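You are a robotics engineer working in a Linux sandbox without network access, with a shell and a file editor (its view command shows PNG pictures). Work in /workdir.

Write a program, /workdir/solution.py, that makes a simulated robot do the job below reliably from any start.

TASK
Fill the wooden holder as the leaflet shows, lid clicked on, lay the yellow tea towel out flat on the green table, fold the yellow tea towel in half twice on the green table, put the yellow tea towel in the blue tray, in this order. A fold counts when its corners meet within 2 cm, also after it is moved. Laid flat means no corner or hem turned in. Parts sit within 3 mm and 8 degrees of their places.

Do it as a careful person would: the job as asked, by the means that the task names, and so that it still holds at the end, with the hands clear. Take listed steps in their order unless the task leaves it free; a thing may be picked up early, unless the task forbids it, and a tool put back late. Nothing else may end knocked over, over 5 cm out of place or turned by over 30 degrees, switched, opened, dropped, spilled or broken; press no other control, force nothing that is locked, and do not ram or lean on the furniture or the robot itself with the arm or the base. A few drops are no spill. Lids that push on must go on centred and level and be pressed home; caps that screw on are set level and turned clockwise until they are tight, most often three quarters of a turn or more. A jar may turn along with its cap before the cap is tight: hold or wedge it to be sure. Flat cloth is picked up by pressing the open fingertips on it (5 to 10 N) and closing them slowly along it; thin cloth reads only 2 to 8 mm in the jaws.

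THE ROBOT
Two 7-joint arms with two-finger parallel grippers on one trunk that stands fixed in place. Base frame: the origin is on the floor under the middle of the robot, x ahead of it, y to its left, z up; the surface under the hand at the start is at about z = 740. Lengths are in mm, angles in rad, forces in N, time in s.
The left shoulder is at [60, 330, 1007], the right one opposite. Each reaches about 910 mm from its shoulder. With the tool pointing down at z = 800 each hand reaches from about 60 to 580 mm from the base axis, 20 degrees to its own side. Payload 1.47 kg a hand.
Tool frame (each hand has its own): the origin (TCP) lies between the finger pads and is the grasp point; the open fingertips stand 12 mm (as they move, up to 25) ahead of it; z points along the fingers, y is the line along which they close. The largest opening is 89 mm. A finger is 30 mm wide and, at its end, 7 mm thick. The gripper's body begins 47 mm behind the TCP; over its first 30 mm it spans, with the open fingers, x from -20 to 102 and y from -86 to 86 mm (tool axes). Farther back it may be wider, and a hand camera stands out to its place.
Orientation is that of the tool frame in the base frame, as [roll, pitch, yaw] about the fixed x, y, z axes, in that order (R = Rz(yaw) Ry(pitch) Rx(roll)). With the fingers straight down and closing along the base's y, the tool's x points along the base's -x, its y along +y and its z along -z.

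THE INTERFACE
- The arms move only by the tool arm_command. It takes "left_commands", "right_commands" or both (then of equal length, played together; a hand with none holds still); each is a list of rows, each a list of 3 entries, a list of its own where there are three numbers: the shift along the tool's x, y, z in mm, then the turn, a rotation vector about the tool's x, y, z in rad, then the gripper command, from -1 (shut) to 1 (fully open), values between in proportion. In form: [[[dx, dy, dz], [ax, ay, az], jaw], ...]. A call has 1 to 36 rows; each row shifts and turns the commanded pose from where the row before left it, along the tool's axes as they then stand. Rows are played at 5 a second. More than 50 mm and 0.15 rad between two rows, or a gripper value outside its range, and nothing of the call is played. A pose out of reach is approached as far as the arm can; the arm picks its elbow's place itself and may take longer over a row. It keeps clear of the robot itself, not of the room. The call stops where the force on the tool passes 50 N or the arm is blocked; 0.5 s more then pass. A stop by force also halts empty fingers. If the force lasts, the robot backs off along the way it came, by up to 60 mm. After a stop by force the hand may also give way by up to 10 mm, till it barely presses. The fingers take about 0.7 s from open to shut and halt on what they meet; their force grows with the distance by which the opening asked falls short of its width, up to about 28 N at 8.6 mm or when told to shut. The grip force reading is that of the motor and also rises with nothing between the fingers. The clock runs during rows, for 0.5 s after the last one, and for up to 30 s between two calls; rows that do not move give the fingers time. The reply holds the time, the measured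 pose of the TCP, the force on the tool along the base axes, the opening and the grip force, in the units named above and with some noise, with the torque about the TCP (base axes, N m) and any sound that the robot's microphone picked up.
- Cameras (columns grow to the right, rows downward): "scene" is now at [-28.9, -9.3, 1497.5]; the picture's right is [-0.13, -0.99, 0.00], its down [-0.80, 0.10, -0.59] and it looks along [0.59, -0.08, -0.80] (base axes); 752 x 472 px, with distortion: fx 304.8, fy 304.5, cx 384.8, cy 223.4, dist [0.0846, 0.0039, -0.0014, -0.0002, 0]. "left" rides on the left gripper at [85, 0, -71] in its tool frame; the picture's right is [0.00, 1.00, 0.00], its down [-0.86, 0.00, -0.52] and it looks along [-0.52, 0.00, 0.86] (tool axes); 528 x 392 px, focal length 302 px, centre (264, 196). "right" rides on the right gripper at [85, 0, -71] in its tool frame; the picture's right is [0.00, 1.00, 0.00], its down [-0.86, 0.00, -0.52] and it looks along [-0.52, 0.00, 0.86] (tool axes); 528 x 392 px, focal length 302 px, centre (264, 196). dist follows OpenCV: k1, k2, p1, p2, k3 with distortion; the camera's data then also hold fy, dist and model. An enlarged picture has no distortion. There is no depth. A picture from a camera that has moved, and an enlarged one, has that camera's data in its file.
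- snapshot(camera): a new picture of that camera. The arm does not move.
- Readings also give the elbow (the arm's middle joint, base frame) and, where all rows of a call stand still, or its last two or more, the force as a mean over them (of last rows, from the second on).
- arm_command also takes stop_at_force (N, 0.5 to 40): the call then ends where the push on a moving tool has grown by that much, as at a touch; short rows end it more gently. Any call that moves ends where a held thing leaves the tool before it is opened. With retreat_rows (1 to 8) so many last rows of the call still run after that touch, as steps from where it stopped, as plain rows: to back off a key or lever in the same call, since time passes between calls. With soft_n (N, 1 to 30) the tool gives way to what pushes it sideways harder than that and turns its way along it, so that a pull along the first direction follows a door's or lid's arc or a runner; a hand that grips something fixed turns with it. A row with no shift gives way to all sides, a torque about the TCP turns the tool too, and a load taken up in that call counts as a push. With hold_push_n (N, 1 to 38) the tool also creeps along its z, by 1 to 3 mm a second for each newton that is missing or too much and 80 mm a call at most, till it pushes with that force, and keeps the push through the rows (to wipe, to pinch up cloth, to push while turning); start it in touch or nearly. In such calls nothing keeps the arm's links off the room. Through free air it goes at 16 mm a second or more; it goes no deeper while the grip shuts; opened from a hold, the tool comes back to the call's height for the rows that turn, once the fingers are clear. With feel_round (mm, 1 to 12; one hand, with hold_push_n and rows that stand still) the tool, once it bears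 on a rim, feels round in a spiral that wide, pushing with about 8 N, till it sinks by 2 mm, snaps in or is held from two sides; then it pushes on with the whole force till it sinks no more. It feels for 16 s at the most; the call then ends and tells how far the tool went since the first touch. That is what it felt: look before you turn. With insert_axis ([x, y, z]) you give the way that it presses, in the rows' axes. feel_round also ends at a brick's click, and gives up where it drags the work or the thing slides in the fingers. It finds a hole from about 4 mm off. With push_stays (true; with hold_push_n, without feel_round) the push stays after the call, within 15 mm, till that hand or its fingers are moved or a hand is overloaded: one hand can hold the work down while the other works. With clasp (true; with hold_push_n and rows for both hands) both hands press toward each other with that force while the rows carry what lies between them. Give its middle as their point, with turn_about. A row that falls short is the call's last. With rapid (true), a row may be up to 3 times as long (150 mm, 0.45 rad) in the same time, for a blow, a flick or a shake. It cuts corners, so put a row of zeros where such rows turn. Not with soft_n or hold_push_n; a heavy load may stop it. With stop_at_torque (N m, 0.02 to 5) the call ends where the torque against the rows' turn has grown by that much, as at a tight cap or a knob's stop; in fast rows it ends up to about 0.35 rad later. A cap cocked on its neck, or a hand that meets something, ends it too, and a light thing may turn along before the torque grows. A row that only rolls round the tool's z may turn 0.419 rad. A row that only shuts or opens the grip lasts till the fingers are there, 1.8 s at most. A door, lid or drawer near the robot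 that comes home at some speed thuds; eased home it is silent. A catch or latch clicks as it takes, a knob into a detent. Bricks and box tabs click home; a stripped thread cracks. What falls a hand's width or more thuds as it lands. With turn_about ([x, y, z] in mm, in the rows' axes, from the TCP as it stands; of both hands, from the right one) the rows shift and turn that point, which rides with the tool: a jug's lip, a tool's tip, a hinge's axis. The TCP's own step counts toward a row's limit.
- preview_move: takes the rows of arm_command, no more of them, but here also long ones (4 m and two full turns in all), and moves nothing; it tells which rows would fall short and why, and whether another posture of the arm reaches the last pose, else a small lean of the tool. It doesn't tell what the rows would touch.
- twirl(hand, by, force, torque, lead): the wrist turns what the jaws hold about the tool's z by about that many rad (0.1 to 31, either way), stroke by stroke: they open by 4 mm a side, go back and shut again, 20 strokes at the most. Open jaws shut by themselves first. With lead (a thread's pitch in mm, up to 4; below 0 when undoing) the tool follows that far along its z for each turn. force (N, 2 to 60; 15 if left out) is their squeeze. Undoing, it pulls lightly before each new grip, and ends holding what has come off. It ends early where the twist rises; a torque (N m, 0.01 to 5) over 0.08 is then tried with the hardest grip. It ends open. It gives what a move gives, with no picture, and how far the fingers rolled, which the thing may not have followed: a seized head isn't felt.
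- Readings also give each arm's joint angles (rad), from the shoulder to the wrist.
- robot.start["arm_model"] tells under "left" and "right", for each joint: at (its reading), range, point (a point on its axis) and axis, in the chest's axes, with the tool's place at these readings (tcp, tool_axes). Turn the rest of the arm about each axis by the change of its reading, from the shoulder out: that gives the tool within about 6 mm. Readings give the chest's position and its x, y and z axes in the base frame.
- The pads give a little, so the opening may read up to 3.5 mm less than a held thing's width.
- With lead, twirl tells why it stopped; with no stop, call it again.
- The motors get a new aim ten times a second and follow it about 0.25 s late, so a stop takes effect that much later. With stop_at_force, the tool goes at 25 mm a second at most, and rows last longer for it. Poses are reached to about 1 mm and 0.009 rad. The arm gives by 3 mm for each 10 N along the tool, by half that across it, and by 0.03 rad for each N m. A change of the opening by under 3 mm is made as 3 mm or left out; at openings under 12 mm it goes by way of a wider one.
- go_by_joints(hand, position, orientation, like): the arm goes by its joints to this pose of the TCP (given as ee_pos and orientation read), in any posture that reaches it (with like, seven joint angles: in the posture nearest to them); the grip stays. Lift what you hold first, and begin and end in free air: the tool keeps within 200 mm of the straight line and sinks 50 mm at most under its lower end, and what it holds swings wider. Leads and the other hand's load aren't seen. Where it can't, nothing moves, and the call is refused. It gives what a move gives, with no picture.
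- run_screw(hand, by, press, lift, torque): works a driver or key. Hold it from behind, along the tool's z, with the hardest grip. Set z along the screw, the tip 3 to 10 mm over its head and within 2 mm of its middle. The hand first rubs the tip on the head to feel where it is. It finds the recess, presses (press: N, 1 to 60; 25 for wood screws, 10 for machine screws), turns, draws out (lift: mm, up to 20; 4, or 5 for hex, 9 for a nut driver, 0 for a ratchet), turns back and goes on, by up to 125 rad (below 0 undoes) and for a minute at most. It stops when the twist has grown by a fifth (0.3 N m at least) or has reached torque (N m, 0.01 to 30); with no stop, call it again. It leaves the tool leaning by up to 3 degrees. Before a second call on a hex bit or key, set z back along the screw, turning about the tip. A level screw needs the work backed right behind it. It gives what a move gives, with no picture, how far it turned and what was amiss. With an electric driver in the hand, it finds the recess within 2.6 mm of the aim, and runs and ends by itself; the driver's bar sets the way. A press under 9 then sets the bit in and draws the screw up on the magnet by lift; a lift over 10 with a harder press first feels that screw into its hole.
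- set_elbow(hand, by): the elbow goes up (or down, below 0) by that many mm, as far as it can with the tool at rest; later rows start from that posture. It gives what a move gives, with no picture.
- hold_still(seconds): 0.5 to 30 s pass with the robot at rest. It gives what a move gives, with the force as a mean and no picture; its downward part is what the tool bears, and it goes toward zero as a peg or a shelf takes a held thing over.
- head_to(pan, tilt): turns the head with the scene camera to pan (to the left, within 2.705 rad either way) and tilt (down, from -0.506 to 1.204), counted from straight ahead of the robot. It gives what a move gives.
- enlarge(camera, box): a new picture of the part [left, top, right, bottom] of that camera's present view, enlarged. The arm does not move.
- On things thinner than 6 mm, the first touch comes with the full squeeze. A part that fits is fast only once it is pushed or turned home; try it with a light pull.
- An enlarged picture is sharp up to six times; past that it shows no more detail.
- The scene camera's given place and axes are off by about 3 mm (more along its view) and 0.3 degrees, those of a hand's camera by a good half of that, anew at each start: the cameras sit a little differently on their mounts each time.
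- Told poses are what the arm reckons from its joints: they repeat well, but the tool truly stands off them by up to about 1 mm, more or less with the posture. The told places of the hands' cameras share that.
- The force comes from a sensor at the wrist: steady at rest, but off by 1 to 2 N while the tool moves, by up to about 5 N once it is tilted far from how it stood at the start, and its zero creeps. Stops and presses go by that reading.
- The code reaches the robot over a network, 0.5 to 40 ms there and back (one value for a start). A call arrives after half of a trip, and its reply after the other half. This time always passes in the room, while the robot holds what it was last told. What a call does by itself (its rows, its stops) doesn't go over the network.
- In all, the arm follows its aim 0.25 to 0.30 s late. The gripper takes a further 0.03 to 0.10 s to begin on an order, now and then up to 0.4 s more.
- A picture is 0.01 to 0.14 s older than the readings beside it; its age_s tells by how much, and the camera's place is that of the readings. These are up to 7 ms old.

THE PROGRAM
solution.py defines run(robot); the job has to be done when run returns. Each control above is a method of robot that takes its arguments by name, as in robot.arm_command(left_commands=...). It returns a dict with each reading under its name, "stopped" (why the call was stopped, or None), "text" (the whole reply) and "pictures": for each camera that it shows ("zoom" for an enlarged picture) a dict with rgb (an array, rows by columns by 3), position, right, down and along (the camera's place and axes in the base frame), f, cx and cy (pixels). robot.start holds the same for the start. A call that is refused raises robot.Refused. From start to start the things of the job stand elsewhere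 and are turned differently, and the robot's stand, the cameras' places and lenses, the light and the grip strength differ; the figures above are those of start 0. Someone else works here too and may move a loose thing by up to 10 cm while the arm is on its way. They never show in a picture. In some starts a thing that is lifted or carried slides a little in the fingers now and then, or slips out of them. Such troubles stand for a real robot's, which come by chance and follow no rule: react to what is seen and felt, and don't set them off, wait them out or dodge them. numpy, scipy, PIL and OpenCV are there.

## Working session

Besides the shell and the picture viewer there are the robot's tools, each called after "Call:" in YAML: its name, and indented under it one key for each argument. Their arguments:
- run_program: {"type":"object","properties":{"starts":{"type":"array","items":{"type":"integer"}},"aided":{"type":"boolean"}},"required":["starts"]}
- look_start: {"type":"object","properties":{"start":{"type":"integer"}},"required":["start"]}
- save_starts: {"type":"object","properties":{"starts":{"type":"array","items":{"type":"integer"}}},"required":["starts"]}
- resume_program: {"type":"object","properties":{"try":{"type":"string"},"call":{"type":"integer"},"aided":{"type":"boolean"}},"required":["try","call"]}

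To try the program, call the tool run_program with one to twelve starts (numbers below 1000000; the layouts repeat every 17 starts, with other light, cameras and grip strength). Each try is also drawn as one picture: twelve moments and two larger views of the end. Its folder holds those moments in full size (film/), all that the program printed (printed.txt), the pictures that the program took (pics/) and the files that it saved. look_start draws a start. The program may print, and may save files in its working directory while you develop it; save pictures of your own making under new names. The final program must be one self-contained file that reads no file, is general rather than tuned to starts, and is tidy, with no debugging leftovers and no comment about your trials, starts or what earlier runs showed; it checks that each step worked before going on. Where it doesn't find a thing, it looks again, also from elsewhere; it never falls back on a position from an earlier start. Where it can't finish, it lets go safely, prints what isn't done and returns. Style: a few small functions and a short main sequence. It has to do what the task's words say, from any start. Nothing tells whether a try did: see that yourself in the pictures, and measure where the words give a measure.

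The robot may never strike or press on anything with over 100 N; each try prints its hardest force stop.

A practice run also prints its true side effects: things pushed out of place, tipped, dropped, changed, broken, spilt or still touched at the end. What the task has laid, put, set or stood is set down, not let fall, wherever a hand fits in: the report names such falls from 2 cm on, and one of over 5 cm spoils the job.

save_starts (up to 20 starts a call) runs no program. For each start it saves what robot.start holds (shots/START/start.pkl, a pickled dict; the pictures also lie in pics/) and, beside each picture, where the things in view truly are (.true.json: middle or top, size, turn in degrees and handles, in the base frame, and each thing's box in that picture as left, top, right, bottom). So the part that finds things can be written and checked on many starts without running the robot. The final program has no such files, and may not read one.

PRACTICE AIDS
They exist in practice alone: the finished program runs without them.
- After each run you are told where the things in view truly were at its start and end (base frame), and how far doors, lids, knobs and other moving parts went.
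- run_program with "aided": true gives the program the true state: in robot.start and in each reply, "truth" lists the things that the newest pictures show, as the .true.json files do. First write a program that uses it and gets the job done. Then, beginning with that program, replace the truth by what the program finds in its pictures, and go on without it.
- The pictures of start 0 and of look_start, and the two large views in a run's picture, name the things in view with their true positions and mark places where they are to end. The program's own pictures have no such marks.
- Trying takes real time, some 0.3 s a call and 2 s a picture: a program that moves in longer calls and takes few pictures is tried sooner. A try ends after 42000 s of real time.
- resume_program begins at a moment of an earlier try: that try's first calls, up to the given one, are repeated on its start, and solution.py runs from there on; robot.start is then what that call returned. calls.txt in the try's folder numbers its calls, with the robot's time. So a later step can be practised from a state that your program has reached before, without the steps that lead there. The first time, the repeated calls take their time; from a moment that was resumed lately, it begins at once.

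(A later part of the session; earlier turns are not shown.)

Call:
run_program:
  starts: [102,103,104,106,108,110,111,112,114,115,117,118]
  aided: true

```text
start 102: the program ran to its end; ended at 1613 s after 815 calls; force stops 0; side effects: none; picture: runs/042_start102/film.png
truly, at the start (base frame, mm): wooden holder middle [677.0, 350.0, 769.0], turned 92.0 degrees; large pastry ring middle [560.0, 301.0, 748.0], turned 103.0 degrees; medium pastry ring middle [438.0, 254.0, 748.0], turned -90.0 degrees; small pastry ring middle [553.0, 500.0, 748.0], turned -46.0 degrees; tiny pastry ring middle [488.0, 334.0, 748.0], turned 146.0 degrees; round cake stamp middle [470.0, 419.0, 765.0], turned -35.0 degrees; square cake stamp middle [625.0, 127.0, 765.0], turned 79.0 degrees; triangular cake stamp middle [478.0, 477.0, 765.0], turned 80.0 degrees; oblong cake stamp middle [435.0, 347.0, 765.0], turned 64.0 degrees; dye pot middle [578.0, 381.0, 755.0], turned -71.0 degrees; dye pot lid middle [553.0, 166.0, 746.0], turned 74.0 degrees; yellow tea towel middle [661.0, -109.0, 762.0], its own corners [[556.0, -128.0, 741.0], [653.0, -205.0, 741.0], [801.0, -85.0, 741.0], [674.0, 2.0, 766.0]], 20% lying open; green table top [715.0, -50.0, 740.0], turned -90.0 degrees; tray top [600.0, -458.0, 744.0], turned -82.0 degrees
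truly, at the end (base frame, mm): wooden holder middle [670.0, 349.0, 769.0], turned 95.0 degrees; large pastry ring middle [677.0, 272.0, 766.0], turned 136.0 degrees; medium pastry ring middle [677.0, 272.0, 776.0], turned -80.0 degrees; small pastry ring middle [677.0, 272.0, 786.0], turned -67.0 degrees; tiny pastry ring middle [678.0, 272.0, 796.0], turned 144.0 degrees; round cake stamp middle [696.0, 334.0, 775.0], turned -50.0 degrees; square cake stamp middle [647.0, 329.0, 775.0], turned 95.0 degrees; triangular cake stamp middle [691.0, 384.0, 775.0], turned 94.0 degrees; oblong cake stamp middle [642.0, 381.0, 775.0], turned 95.0 degrees; dye pot middle [662.0, 436.0, 765.0], turned -72.0 degrees; dye pot lid middle [662.0, 436.0, 781.0], turned 97.0 degrees; yellow tea towel middle [589.0, -66.0, 743.0], its own corners [[607.0, 136.0, 749.0], [456.0, 165.0, 744.0], [442.0, -289.0, 746.0], [642.0, -213.0, 743.0]], 76% lying open; green table top [715.0, -50.0, 740.0], turned -90.0 degrees; tray top [600.0, -458.0, 744.0], turned -82.0 degrees; blue tray middle [600.0, -458.0, 752.0], turned -82.0 degrees
the towel does not lie flat

start 103: the program ran to its end; ended at 1504 s after 693 calls; force stops 0; side effects: none; picture: runs/042_start103/film.png
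truly, at the start (base frame, mm): wooden holder middle [656.0, 262.0, 769.0], turned -85.0 degrees; large pastry ring middle [508.0, 341.0, 748.0], turned -175.0 degrees; medium pastry ring middle [394.0, 538.0, 748.0], turned 17.0 degrees; small pastry ring middle [486.0, 130.0, 748.0], turned 95.0 degrees; tiny pastry ring middle [547.0, 471.0, 748.0], turned 55.0 degrees; round cake stamp middle [461.0, 425.0, 765.0], turned 66.0 degrees; square cake stamp middle [559.0, 185.0, 765.0], turned 27.0 degrees; triangular cake stamp middle [427.0, 334.0, 765.0], turned -67.0 degrees; oblong cake stamp middle [418.0, 231.0, 765.0], turned 119.0 degrees; dye pot middle [356.0, 446.0, 755.0], turned 173.0 degrees; dye pot lid middle [505.0, 551.0, 746.0], turned 38.0 degrees; yellow tea towel middle [574.0, -35.0, 758.0], its own corners [[475.0, -40.0, 741.0], [525.0, -146.0, 755.0], [757.0, 0.0, 741.0], [674.0, 132.0, 743.0]], 32% lying open; tray top [617.0, -296.0, 744.0], turned -106.0 degrees; blue tray middle [617.0, -296.0, 752.0], turned -106.0 degrees
truly, at the end (base frame, mm): wooden holder middle [656.0, 262.0, 769.0], turned -85.0 degrees; large pastry ring middle [649.0, 340.0, 766.0], turned -175.0 degrees; medium pastry ring middle [648.0, 339.0, 776.0], turned -14.0 degrees; small pastry ring middle [649.0, 340.0, 786.0], turned 121.0 degrees; tiny pastry ring middle [649.0, 339.0, 796.0], turned 39.0 degrees; round cake stamp middle [628.0, 278.0, 775.0], turned 58.0 degrees; square cake stamp middle [679.0, 283.0, 775.0], turned 6.0 degrees; triangular cake stamp middle [637.0, 226.0, 775.0], turned -85.0 degrees; oblong cake stamp middle [684.0, 231.0, 775.0], turned 96.0 degrees; dye pot middle [663.0, 176.0, 765.0], turned 155.0 degrees; dye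 pot lid middle [663.0, 176.0, 781.0], turned 16.0 degrees; yellow tea towel middle [601.0, -46.0, 744.0], its own corners [[732.0, -229.0, 758.0], [794.0, 74.0, 748.0], [409.0, 150.0, 741.0], [356.0, -163.0, 742.0]], 91% lying open; green table top [665.0, 0.0, 740.0], turned -90.0 degrees; tray top [480.0, -283.0, 744.0], turned -87.0 degrees; blue tray middle [480.0, -283.0, 752.0], turned -87.0 degrees
the towel does not lie flat

start 104: the program ran to its end; ended at 626 s after 366 calls; force stops 0; side effects: none; picture: runs/042_start104/film.png
truly, at the start (base frame, mm): wooden holder middle [686.0, 314.0, 769.0], turned -99.0 degrees; large pastry ring middle [475.0, 295.0, 748.0], turned 10.0 degrees; medium pastry ring middle [542.0, 523.0, 748.0], turned 18.0 degrees; small pastry ring middle [546.0, 115.0, 748.0], turned -160.0 degrees; tiny pastry ring middle [547.0, 214.0, 748.0], turned 79.0 degrees; round cake stamp middle [638.0, 472.0, 765.0], turned 109.0 degrees; square cake stamp middle [575.0, 409.0, 765.0], turned -58.0 degrees; triangular cake stamp middle [462.0, 562.0, 765.0], turned -26.0 degrees; oblong cake stamp middle [518.0, 374.0, 765.0], turned -89.0 degrees; dye pot middle [405.0, 73.0, 755.0], turned 179.0 degrees; dye pot lid middle [450.0, 388.0, 746.0], turned -165.0 degrees; yellow tea towel middle [530.0, -25.0, 760.0], its own corners [[450.0, -92.0, 741.0], [601.0, -119.0, 745.0], [663.0, 38.0, 741.0], [505.0, 100.0, 741.0]], 25% lying open; green table top [715.0, 0.0, 740.0], turned -90.0 degrees; tray top [595.0, -363.0, 744.0], turned -114.0 degrees
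truly, at the end (base frame, mm): wooden holder middle [686.0, 314.0, 769.0], turned -99.0 degrees; large pastry ring middle [698.0, 392.0, 766.0], turned 17.0 degrees; medium pastry ring middle [698.0, 392.0, 776.0], turned 2.0 degrees; small pastry ring middle [698.0, 391.0, 786.0], turned 120.0 degrees; tiny pastry ring middle [698.0, 391.0, 796.0], turned 99.0 degrees; round cake stamp middle [664.0, 336.0, 775.0], turned 81.0 degrees; square cake stamp middle [714.0, 329.0, 775.0], turned -99.0 degrees; triangular cake stamp middle [659.0, 284.0, 775.0], turned -99.0 degrees; oblong cake stamp middle [706.0, 277.0, 775.0], turned -99.0 degrees; dye pot middle [672.0, 228.0, 765.0], turned -154.0 degrees; dye pot lid middle [672.0, 228.0, 781.0], turned 178.0 degrees; yellow tea towel middle [584.0, -398.0, 752.0], its own corners [[696.0, -336.0, 746.0], [686.0, -341.0, 748.0], [699.0, -341.0, 746.0], [685.0, -342.0, 745.0]], 23% lying open; green table top [715.0, 0.0, 740.0], turned -90.0 degrees; tray top [571.0, -397.0, 744.0], turned -108.0 degrees; blue tray middle [571.0, -397.0, 752.0], turned -108.0 degrees

start 106: the program ran to its end; ended at 1501 s after 695 calls; force stops 0; side effects: none; picture: runs/042_start106/film.png
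truly, at the start (base frame, mm): wooden holder middle [765.0, 327.0, 769.0], turned -93.0 degrees; large pastry ring middle [594.0, 322.0, 748.0], turned -74.0 degrees; medium pastry ring middle [524.0, 179.0, 748.0], turned -94.0 degrees; small pastry ring middle [561.0, 510.0, 748.0], turned 23.0 degrees; tiny pastry ring middle [485.0, 248.0, 748.0], turned 26.0 degrees; round cake stamp middle [583.0, 433.0, 765.0], turned 172.0 degrees; square cake stamp middle [667.0, 309.0, 765.0], turned -38.0 degrees; triangular cake stamp middle [490.0, 520.0, 765.0], turned 100.0 degrees; oblong cake stamp middle [728.0, 510.0, 765.0], turned -168.0 degrees; dye pot middle [591.0, 163.0, 755.0], turned 86.0 degrees; dye pot lid middle [473.0, 441.0, 746.0], turned 11.0 degrees; yellow tea towel middle [622.0, -20.0, 759.0], its own corners [[523.0, -49.0, 741.0], [606.0, -118.0, 741.0], [767.0, 27.0, 741.0], [594.0, 87.0, 741.0]], 26% lying open; green table top [765.0, 0.0, 740.0], turned -90.0 degrees; tray top [620.0, -292.0, 744.0], turned -108.0 degrees; blue tray middle [620.0, -292.0, 752.0], turned -108.0 degrees
truly, at the end (base frame, mm): wooden holder middle [765.0, 327.0, 769.0], turned -92.0 degrees; large pastry ring middle [768.0, 406.0, 766.0], turned -68.0 degrees; medium pastry ring middle [768.0, 405.0, 776.0], turned -70.0 degrees; small pastry ring middle [769.0, 405.0, 786.0], turned 9.0 degrees; tiny pastry ring middle [769.0, 406.0, 796.0], turned 43.0 degrees; round cake stamp middle [741.0, 346.0, 775.0], turned 158.0 degrees; square cake stamp middle [790.0, 344.0, 775.0], turned -3.0 degrees; triangular cake stamp middle [735.0, 298.0, 775.0], turned 27.0 degrees; oblong cake stamp middle [788.0, 291.0, 775.0], turned 87.0 degrees; dye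 pot middle [760.0, 241.0, 765.0], turned 100.0 degrees; dye pot lid middle [760.0, 241.0, 781.0], turned -6.0 degrees; yellow tea towel middle [728.0, 17.0, 745.0], its own corners [[479.0, -77.0, 747.0], [579.0, 205.0, 741.0], [839.0, 71.0, 744.0], [848.0, -153.0, 746.0]], 72% lying open; green table top [765.0, 0.0, 740.0], turned -90.0 degrees; tray top [596.0, -335.0, 744.0], turned -103.0 degrees
the towel does not lie flat

start 108: the program ran to its end; ended at 1488 s after 723 calls; force stops 0; side effects: none; picture: runs/042_start108/film.png
truly, at the start (base frame, mm): wooden holder middle [591.0, 251.0, 769.0], turned 79.0 degrees; large pastry ring middle [430.0, 303.0, 748.0], turned -78.0 degrees; medium pastry ring middle [523.0, 474.0, 748.0], turned -172.0 degrees; small pastry ring middle [358.0, 222.0, 748.0], turned -178.0 degrees; tiny pastry ring middle [348.0, 100.0, 748.0], turned 161.0 degrees; round cake stamp middle [417.0, 371.0, 765.0], turned -101.0 degrees; square cake stamp middle [365.0, 152.0, 765.0], turned -107.0 degrees; triangular cake stamp middle [339.0, 298.0, 765.0], turned -110.0 degrees; oblong cake stamp middle [417.0, 153.0, 765.0], turned -70.0 degrees; dye pot middle [321.0, 424.0, 755.0], turned -70.0 degrees; dye pot lid middle [290.0, 217.0, 746.0], turned 85.0 degrees; yellow tea towel middle [443.0, -94.0, 760.0], its own corners [[332.0, -105.0, 741.0], [401.0, -201.0, 741.0], [599.0, -102.0, 741.0], [473.0, 30.0, 741.0]], 29% lying open; green table top [615.0, -50.0, 740.0], turned -90.0 degrees; tray top [600.0, -350.0, 744.0], turned -115.0 degrees; holder leaflet middle [809.0, 316.0, 873.0], turned -93.0 degrees
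truly, at the end (base frame, mm): wooden holder middle [590.0, 251.0, 769.0], turned 79.0 degrees; large pastry ring middle [575.0, 175.0, 766.0], turned -62.0 degrees; medium pastry ring middle [574.0, 175.0, 776.0], turned 153.0 degrees; small pastry ring middle [574.0, 175.0, 786.0], turned -176.0 degrees; tiny pastry ring middle [574.0, 175.0, 796.0], turned -131.0 degrees; round cake stamp middle [610.0, 229.0, 775.0], turned -118.0 degrees; square cake stamp middle [561.0, 239.0, 775.0], turned -101.0 degrees; triangular cake stamp middle [624.0, 276.0, 775.0], turned -161.0 degrees; oblong cake stamp middle [571.0, 289.0, 775.0], turned -101.0 degrees; dye pot middle [606.0, 337.0, 765.0], turned -102.0 degrees; dye pot lid middle [606.0, 337.0, 781.0], turned 94.0 degrees; yellow tea towel middle [482.0, -83.0, 744.0], its own corners [[318.0, -178.0, 741.0], [450.0, 101.0, 744.0], [445.0, 97.0, 751.0], [337.0, -193.0, 745.0]], 49% lying open; green table top [615.0, -50.0, 740.0], turned -90.0 degrees; tray top [574.0, -384.0, 744.0], turned -109.0 degrees; blue tray middle [574.0, -384.0, 752.0], turned -109.0 degrees
the towel does not lie flat

start 110: the program ran to its end; ended at 716 s after 402 calls; force stops 0; side effects: none; picture: runs/042_start110/film.png
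truly, at the start (base frame, mm): wooden holder middle [565.0, 370.0, 769.0], turned -90.0 degrees; large pastry ring middle [379.0, 270.0, 748.0], turned 50.0 degrees; medium pastry ring middle [356.0, 401.0, 748.0], turned -91.0 degrees; small pastry ring middle [365.0, 555.0, 748.0], turned -169.0 degrees; tiny pastry ring middle [476.0, 176.0, 748.0], turned 175.0 degrees; round cake stamp middle [469.0, 481.0, 765.0], turned 125.0 degrees; square cake stamp middle [653.0, 382.0, 765.0], turned 33.0 degrees; triangular cake stamp middle [412.0, 473.0, 765.0], turned 47.0 degrees; oblong cake stamp middle [474.0, 260.0, 765.0], turned 93.0 degrees; dye pot middle [347.0, 135.0, 755.0], turned 138.0 degrees; dye pot lid middle [292.0, 378.0, 746.0], turned -77.0 degrees; yellow tea towel middle [497.0, 26.0, 760.0], its own corners [[402.0, -21.0, 741.0], [492.0, -75.0, 741.0], [636.0, 60.0, 741.0], [470.0, 130.0, 741.0]], 26% lying open; green table top [615.0, 0.0, 740.0], turned -90.0 degrees; tray top [496.0, -304.0, 744.0], turned -82.0 degrees; blue tray middle [496.0, -304.0, 752.0], turned -82.0 degrees
truly, at the end (base frame, mm): wooden holder middle [565.0, 370.0, 769.0], turned -90.0 degrees; large pastry ring middle [564.0, 448.0, 766.0], turned 73.0 degrees; medium pastry ring middle [565.0, 448.0, 776.0], turned -91.0 degrees; small pastry ring middle [565.0, 448.0, 786.0], turned 167.0 degrees; tiny pastry ring middle [565.0, 448.0, 796.0], turned -134.0 degrees; round cake stamp middle [540.0, 387.0, 775.0], turned 104.0 degrees; square cake stamp middle [590.0, 388.0, 775.0], turned 0.0 degrees; triangular cake stamp middle [536.0, 340.0, 775.0], turned 30.0 degrees; oblong cake stamp middle [589.0, 336.0, 775.0], turned 90.0 degrees; dye pot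 middle [566.0, 283.0, 765.0], turned 171.0 degrees; dye pot lid middle [566.0, 283.0, 781.0], turned -88.0 degrees; yellow tea towel middle [519.0, -346.0, 755.0], its own corners [[594.0, -253.0, 745.0], [612.0, -253.0, 745.0], [619.0, -263.0, 746.0], [592.0, -270.0, 745.0]], 21% lying open; green table top [615.0, 0.0, 740.0], turned -90.0 degrees; tray top [506.0, -347.0, 744.0], turned -85.0 degrees; blue tray middle [506.0, -347.0, 752.0], turned -85.0 degrees

start 111: the program ran to its end; ended at 76 s after 58 calls; force stops 0; side effects: none; picture: runs/042_start111/film.png
truly, at the start (base frame, mm): wooden holder middle [761.0, 284.0, 769.0], turned -91.0 degrees; large pastry ring middle [627.0, 208.0, 748.0], turned -57.0 degrees; medium pastry ring middle [519.0, 405.0, 748.0], turned 91.0 degrees; small pastry ring middle [566.0, 86.0, 748.0], turned 103.0 degrees; tiny pastry ring middle [548.0, 252.0, 748.0], turned 161.0 degrees; round cake stamp middle [507.0, 479.0, 765.0], turned -123.0 degrees; square cake stamp middle [448.0, 356.0, 765.0], turned 57.0 degrees; triangular cake stamp middle [667.0, 336.0, 765.0], turned -136.0 degrees; oblong cake stamp middle [586.0, 393.0, 765.0], turned 99.0 degrees; dye pot middle [662.0, 474.0, 755.0], turned -25.0 degrees; dye pot lid middle [487.0, 265.0, 746.0], turned -109.0 degrees; yellow tea towel middle [717.0, -80.0, 760.0], its own corners [[635.0, -123.0, 741.0], [722.0, -200.0, 752.0], [864.0, -25.0, 741.0], [720.0, 72.0, 741.0]], 28% lying open; green table top [765.0, -50.0, 740.0], turned -90.0 degrees; tray top [605.0, -466.0, 744.0], turned -91.0 degrees
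truly, at the end (base frame, mm): wooden holder middle [761.0, 284.0, 769.0], turned -91.0 degrees; large pastry ring middle [763.0, 362.0, 766.0], turned -43.0 degrees; medium pastry ring middle [672.0, 309.0, 765.0], turned -122.0 degrees; small pastry ring middle [566.0, 86.0, 748.0], turned 103.0 degrees; tiny pastry ring middle [548.0, 252.0, 748.0], turned 161.0 degrees; round cake stamp middle [507.0, 479.0, 765.0], turned -123.0 degrees; square cake stamp middle [448.0, 356.0, 765.0], turned 57.0 degrees; triangular cake stamp middle [638.0, 314.0, 765.0], turned -24.0 degrees; oblong cake stamp middle [586.0, 393.0, 765.0], turned 99.0 degrees; dye pot middle [662.0, 474.0, 755.0], turned -25.0 degrees; dye pot lid middle [487.0, 265.0, 746.0], turned -109.0 degrees; yellow tea towel middle [717.0, -80.0, 760.0], its own corners [[635.0, -123.0, 741.0], [722.0, -200.0, 752.0], [864.0, -25.0, 741.0], [720.0, 72.0, 741.0]], 28% lying open; green table top [765.0, -50.0, 740.0], turned -90.0 degrees; tray top [605.0, -466.0, 744.0], turned -91.0 degrees; blue tray middle [605.0, -466.0, 752.0], turned -91.0 degrees
the medium ring is nowhere to be seen

start 112: the program ran to its end; ended at 1325 s after 668 calls; force stops 0; side effects: none; picture: runs/042_start112/film.png
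truly, at the start (base frame, mm): wooden holder middle [767.0, 304.0, 769.0], turned -89.0 degrees; large pastry ring middle [685.0, 87.0, 748.0], turned -65.0 degrees; medium pastry ring middle [553.0, 75.0, 748.0], turned 56.0 degrees; small pastry ring middle [632.0, 283.0, 748.0], turned -10.0 degrees; tiny pastry ring middle [460.0, 15.0, 748.0], turned -58.0 degrees; round cake stamp middle [613.0, 360.0, 765.0], turned -69.0 degrees; square cake stamp middle [530.0, 313.0, 765.0], turned 70.0 degrees; triangular cake stamp middle [457.0, 381.0, 765.0], turned 121.0 degrees; oblong cake stamp middle [526.0, 242.0, 765.0], turned -163.0 degrees; dye pot middle [459.0, 300.0, 755.0], turned -99.0 degrees; dye pot lid middle [606.0, 428.0, 746.0], turned 74.0 degrees; yellow tea towel middle [652.0, -125.0, 760.0], its own corners [[578.0, -207.0, 741.0], [672.0, -239.0, 741.0], [771.0, -30.0, 741.0], [622.0, 39.0, 741.0]], 30% lying open; green table top [765.0, -100.0, 740.0], turned -90.0 degrees; tray top [668.0, -534.0, 744.0], turned -95.0 degrees
truly, at the end (base frame, mm): wooden holder middle [767.0, 304.0, 769.0], turned -89.0 degrees; large pastry ring middle [765.0, 381.0, 766.0], turned 27.0 degrees; medium pastry ring middle [765.0, 381.0, 776.0], turned 88.0 degrees; small pastry ring middle [766.0, 381.0, 786.0], turned -1.0 degrees; tiny pastry ring middle [766.0, 381.0, 796.0], turned -16.0 degrees; round cake stamp middle [742.0, 321.0, 775.0], turned -72.0 degrees; square cake stamp middle [791.0, 323.0, 775.0], turned 91.0 degrees; triangular cake stamp middle [739.0, 266.0, 775.0], turned 151.0 degrees; oblong cake stamp middle [793.0, 270.0, 775.0], turned -89.0 degrees; dye pot middle [768.0, 216.0, 765.0], turned -95.0 degrees; dye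 pot lid middle [768.0, 216.0, 781.0], turned 64.0 degrees; yellow tea towel middle [676.0, -537.0, 754.0], its own corners [[562.0, -495.0, 745.0], [564.0, -480.0, 745.0], [565.0, -461.0, 745.0], [571.0, -516.0, 745.0]], 21% lying open; green table top [765.0, -100.0, 740.0], turned -90.0 degrees; tray top [668.0, -534.0, 744.0], turned -95.0 degrees

start 114: the program ran to its end; ended at 1492 s after 687 calls; force stops 0; side effects: none; picture: runs/042_start114/film.png
truly, at the start (base frame, mm): wooden holder middle [622.0, 407.0, 769.0], turned -92.0 degrees; large pastry ring middle [601.0, 165.0, 748.0], turned -37.0 degrees; medium pastry ring middle [486.0, 443.0, 748.0], turned 132.0 degrees; small pastry ring middle [409.0, 252.0, 748.0], turned 3.0 degrees; tiny pastry ring middle [369.0, 382.0, 748.0], turned 63.0 degrees; round cake stamp middle [550.0, 249.0, 765.0], turned -3.0 degrees; square cake stamp middle [477.0, 322.0, 765.0], turned -129.0 degrees; triangular cake stamp middle [412.0, 483.0, 765.0], turned -152.0 degrees; oblong cake stamp middle [480.0, 149.0, 765.0], turned -132.0 degrees; dye pot middle [407.0, 105.0, 755.0], turned -101.0 degrees; dye pot lid middle [496.0, 236.0, 746.0], turned 88.0 degrees; yellow tea towel middle [550.0, -89.0, 760.0], its own corners [[467.0, -149.0, 741.0], [586.0, -192.0, 764.0], [685.0, -18.0, 747.0], [508.0, 11.0, 741.0]], 23% lying open; green table top [665.0, -50.0, 740.0], turned -90.0 degrees; tray top [630.0, -362.0, 744.0], turned -73.0 degrees; holder leaflet middle [861.0, 254.0, 873.0], turned -87.0 degrees
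truly, at the end (base frame, mm): wooden holder middle [622.0, 407.0, 769.0], turned -92.0 degrees; large pastry ring middle [625.0, 486.0, 766.0], turned -5.0 degrees; medium pastry ring middle [625.0, 486.0, 776.0], turned 133.0 degrees; small pastry ring middle [626.0, 486.0, 786.0], turned 30.0 degrees; tiny pastry ring middle [625.0, 486.0, 796.0], turned 71.0 degrees; round cake stamp middle [598.0, 426.0, 775.0], turned -2.0 degrees; square cake stamp middle [648.0, 424.0, 775.0], turned -91.0 degrees; triangular cake stamp middle [592.0, 370.0, 775.0], turned 148.0 degrees; oblong cake stamp middle [646.0, 372.0, 775.0], turned -92.0 degrees; dye pot middle [618.0, 321.0, 765.0], turned -71.0 degrees; dye pot lid middle [618.0, 321.0, 781.0], turned 99.0 degrees; yellow tea towel middle [604.0, -33.0, 742.0], its own corners [[719.0, -202.0, 763.0], [776.0, 93.0, 745.0], [410.0, 157.0, 745.0], [361.0, -155.0, 741.0]], 89% lying open; green table top [665.0, -50.0, 740.0], turned -90.0 degrees; tray top [630.0, -363.0, 744.0], turned -73.0 degrees
the towel does not lie flat

start 115: the program ran to its end; ended at 1327 s after 657 calls; force stops 0; side effects: none; picture: runs/042_start115/film.png
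truly, at the start (base frame, mm): wooden holder middle [575.0, 172.0, 769.0], turned -92.0 degrees; large pastry ring middle [336.0, 275.0, 748.0], turned 72.0 degrees; medium pastry ring middle [525.0, 387.0, 748.0], turned -121.0 degrees; small pastry ring middle [417.0, 167.0, 748.0], turned -6.0 degrees; tiny pastry ring middle [307.0, 21.0, 748.0], turned -160.0 degrees; round cake stamp middle [404.0, 232.0, 765.0], turned 107.0 degrees; square cake stamp middle [472.0, 242.0, 765.0], turned 146.0 degrees; triangular cake stamp middle [478.0, 134.0, 765.0], turned 110.0 degrees; oblong cake stamp middle [453.0, 80.0, 765.0], turned -33.0 degrees; dye pot middle [354.0, 393.0, 755.0], turned -160.0 degrees; dye pot lid middle [445.0, 350.0, 746.0], turned 121.0 degrees; yellow tea towel middle [535.0, -128.0, 759.0], its own corners [[452.0, -205.0, 741.0], [564.0, -243.0, 741.0], [671.0, -49.0, 743.0], [504.0, 4.0, 741.0]], 30% lying open; green table top [615.0, -100.0, 740.0], turned -90.0 degrees; tray top [546.0, -438.0, 744.0], turned -91.0 degrees; holder leaflet middle [789.0, 198.0, 873.0], turned -76.0 degrees
truly, at the end (base frame, mm): wooden holder middle [575.0, 172.0, 769.0], turned -92.0 degrees; large pastry ring middle [576.0, 250.0, 766.0], turned 73.0 degrees; medium pastry ring middle [576.0, 251.0, 776.0], turned -136.0 degrees; small pastry ring middle [576.0, 250.0, 786.0], turned 21.0 degrees; tiny pastry ring middle [577.0, 251.0, 796.0], turned -111.0 degrees; round cake stamp middle [550.0, 190.0, 775.0], turned 122.0 degrees; square cake stamp middle [600.0, 190.0, 775.0], turned 178.0 degrees; triangular cake stamp middle [545.0, 136.0, 775.0], turned 148.0 degrees; oblong cake stamp middle [599.0, 138.0, 775.0], turned -92.0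 degrees; dye pot middle [572.0, 85.0, 765.0], turned -172.0 degrees; dye pot lid middle [572.0, 85.0, 781.0], turned 116.0 degrees; yellow tea towel middle [547.0, -473.0, 757.0], its own corners [[444.0, -406.0, 745.0], [446.0, -392.0, 745.0], [443.0, -395.0, 746.0], [465.0, -430.0, 745.0]], 19% lying open; green table top [615.0, -100.0, 740.0], turned -90.0 degrees; tray top [542.0, -479.0, 744.0], turned -90.0 degrees; blue tray middle [542.0, -479.0, 752.0], turned -90.0 degrees

start 117: the program ran to its end; ended at 1109 s after 540 calls; force stops 0; side effects: none; picture: runs/042_start117/film.png
truly, at the start (base frame, mm): wooden holder middle [713.0, 298.0, 769.0], turned -91.0 degrees; large pastry ring middle [534.0, 19.0, 748.0], turned 66.0 degrees; medium pastry ring middle [472.0, 445.0, 748.0], turned -121.0 degrees; small pastry ring middle [754.0, 126.0, 748.0], turned -61.0 degrees; tiny pastry ring middle [622.0, 387.0, 748.0], turned 37.0 degrees; round cake stamp middle [639.0, 120.0, 765.0], turned 88.0 degrees; square cake stamp middle [488.0, 200.0, 765.0], turned 26.0 degrees; triangular cake stamp middle [587.0, 239.0, 765.0], turned -53.0 degrees; oblong cake stamp middle [620.0, 330.0, 765.0], turned 1.0 degrees; dye pot middle [554.0, 428.0, 755.0], turned -98.0 degrees; dye pot lid middle [503.0, 299.0, 746.0], turned -118.0 degrees; yellow tea towel middle [612.0, -102.0, 760.0], its own corners [[526.0, -167.0, 741.0], [644.0, -207.0, 770.0], [747.0, -32.0, 741.0], [569.0, 29.0, 741.0]], 29% lying open; green table top [765.0, -100.0, 740.0], turned -90.0 degrees; tray top [626.0, -548.0, 744.0], turned -93.0 degrees
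truly, at the end (base frame, mm): wooden holder middle [712.0, 298.0, 769.0], turned -90.0 degrees; large pastry ring middle [712.0, 376.0, 766.0], turned 104.0 degrees; medium pastry ring middle [711.0, 376.0, 776.0], turned -133.0 degrees; small pastry ring middle [712.0, 376.0, 786.0], turned -17.0 degrees; tiny pastry ring middle [712.0, 376.0, 796.0], turned 36.0 degrees; round cake stamp middle [687.0, 316.0, 775.0], turned 107.0 degrees; square cake stamp middle [738.0, 316.0, 775.0], turned 0.0 degrees; triangular cake stamp middle [690.0, 265.0, 775.0], turned -90.0 degrees; oblong cake stamp middle [738.0, 265.0, 775.0], turned -90.0 degrees; dye pot middle [712.0, 211.0, 765.0], turned -109.0 degrees; dye pot lid middle [712.0, 211.0, 781.0], turned -114.0 degrees; yellow tea towel middle [627.0, -568.0, 756.0], its own corners [[514.0, -497.0, 747.0], [519.0, -507.0, 749.0], [512.0, -520.0, 750.0], [547.0, -490.0, 746.0]], 19% lying open; green table top [765.0, -100.0, 740.0], turned -90.0 degrees; tray top [626.0, -548.0, 744.0], turned -93.0 degrees

start 118: the program ran to its end; ended at 1507 s after 716 calls; force stops 0; side effects: none; picture: runs/042_start118/film.png
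truly, at the start (base frame, mm): wooden holder middle [707.0, 356.0, 769.0], turned -97.0 degrees; large pastry ring middle [562.0, 254.0, 748.0], turned -70.0 degrees; medium pastry ring middle [583.0, 447.0, 748.0], turned -109.0 degrees; small pastry ring middle [453.0, 281.0, 748.0], turned 175.0 degrees; tiny pastry ring middle [424.0, 167.0, 748.0], turned 103.0 degrees; round cake stamp middle [609.0, 371.0, 765.0], turned 58.0 degrees; square cake stamp middle [565.0, 133.0, 765.0], turned -41.0 degrees; triangular cake stamp middle [406.0, 380.0, 765.0], turned -37.0 degrees; oblong cake stamp middle [519.0, 44.0, 765.0], turned 32.0 degrees; dye pot middle [484.0, 375.0, 755.0], turned -169.0 degrees; dye pot lid middle [446.0, 447.0, 746.0], turned -149.0 degrees; yellow tea towel middle [658.0, -111.0, 760.0], its own corners [[556.0, -108.0, 741.0], [625.0, -204.0, 741.0], [804.0, -104.0, 741.0], [702.0, -9.0, 741.0]], 25% lying open; green table top [715.0, -50.0, 740.0], turned -90.0 degrees; tray top [692.0, -394.0, 744.0], turned -74.0 degrees
truly, at the end (base frame, mm): wooden holder middle [708.0, 356.0, 769.0], turned -97.0 degrees; large pastry ring middle [717.0, 434.0, 766.0], turned -52.0 degrees; medium pastry ring middle [717.0, 434.0, 776.0], turned -113.0 degrees; small pastry ring middle [717.0, 433.0, 786.0], turned -170.0 degrees; tiny pastry ring middle [717.0, 434.0, 796.0], turned 137.0 degrees; round cake stamp middle [686.0, 377.0, 775.0], turned 47.0 degrees; square cake stamp middle [735.0, 371.0, 775.0], turned -7.0 degrees; triangular cake stamp middle [681.0, 326.0, 775.0], turned -96.0 degrees; oblong cake stamp middle [728.0, 319.0, 775.0], turned 83.0 degrees; dye pot middle [696.0, 270.0, 765.0], turned 180.0 degrees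; dye pot lid middle [696.0, 270.0, 781.0], turned -173.0 degrees; yellow tea towel middle [528.0, -115.0, 744.0], its own corners [[473.0, -254.0, 743.0], [331.0, -174.0, 721.0], [472.0, 124.0, 741.0], [704.0, 29.0, 743.0]], 68% lying open; green table top [715.0, -50.0, 740.0], turned -90.0 degrees; tray top [706.0, -423.0, 744.0], turned -78.0 degrees
the towel does not lie flat
```

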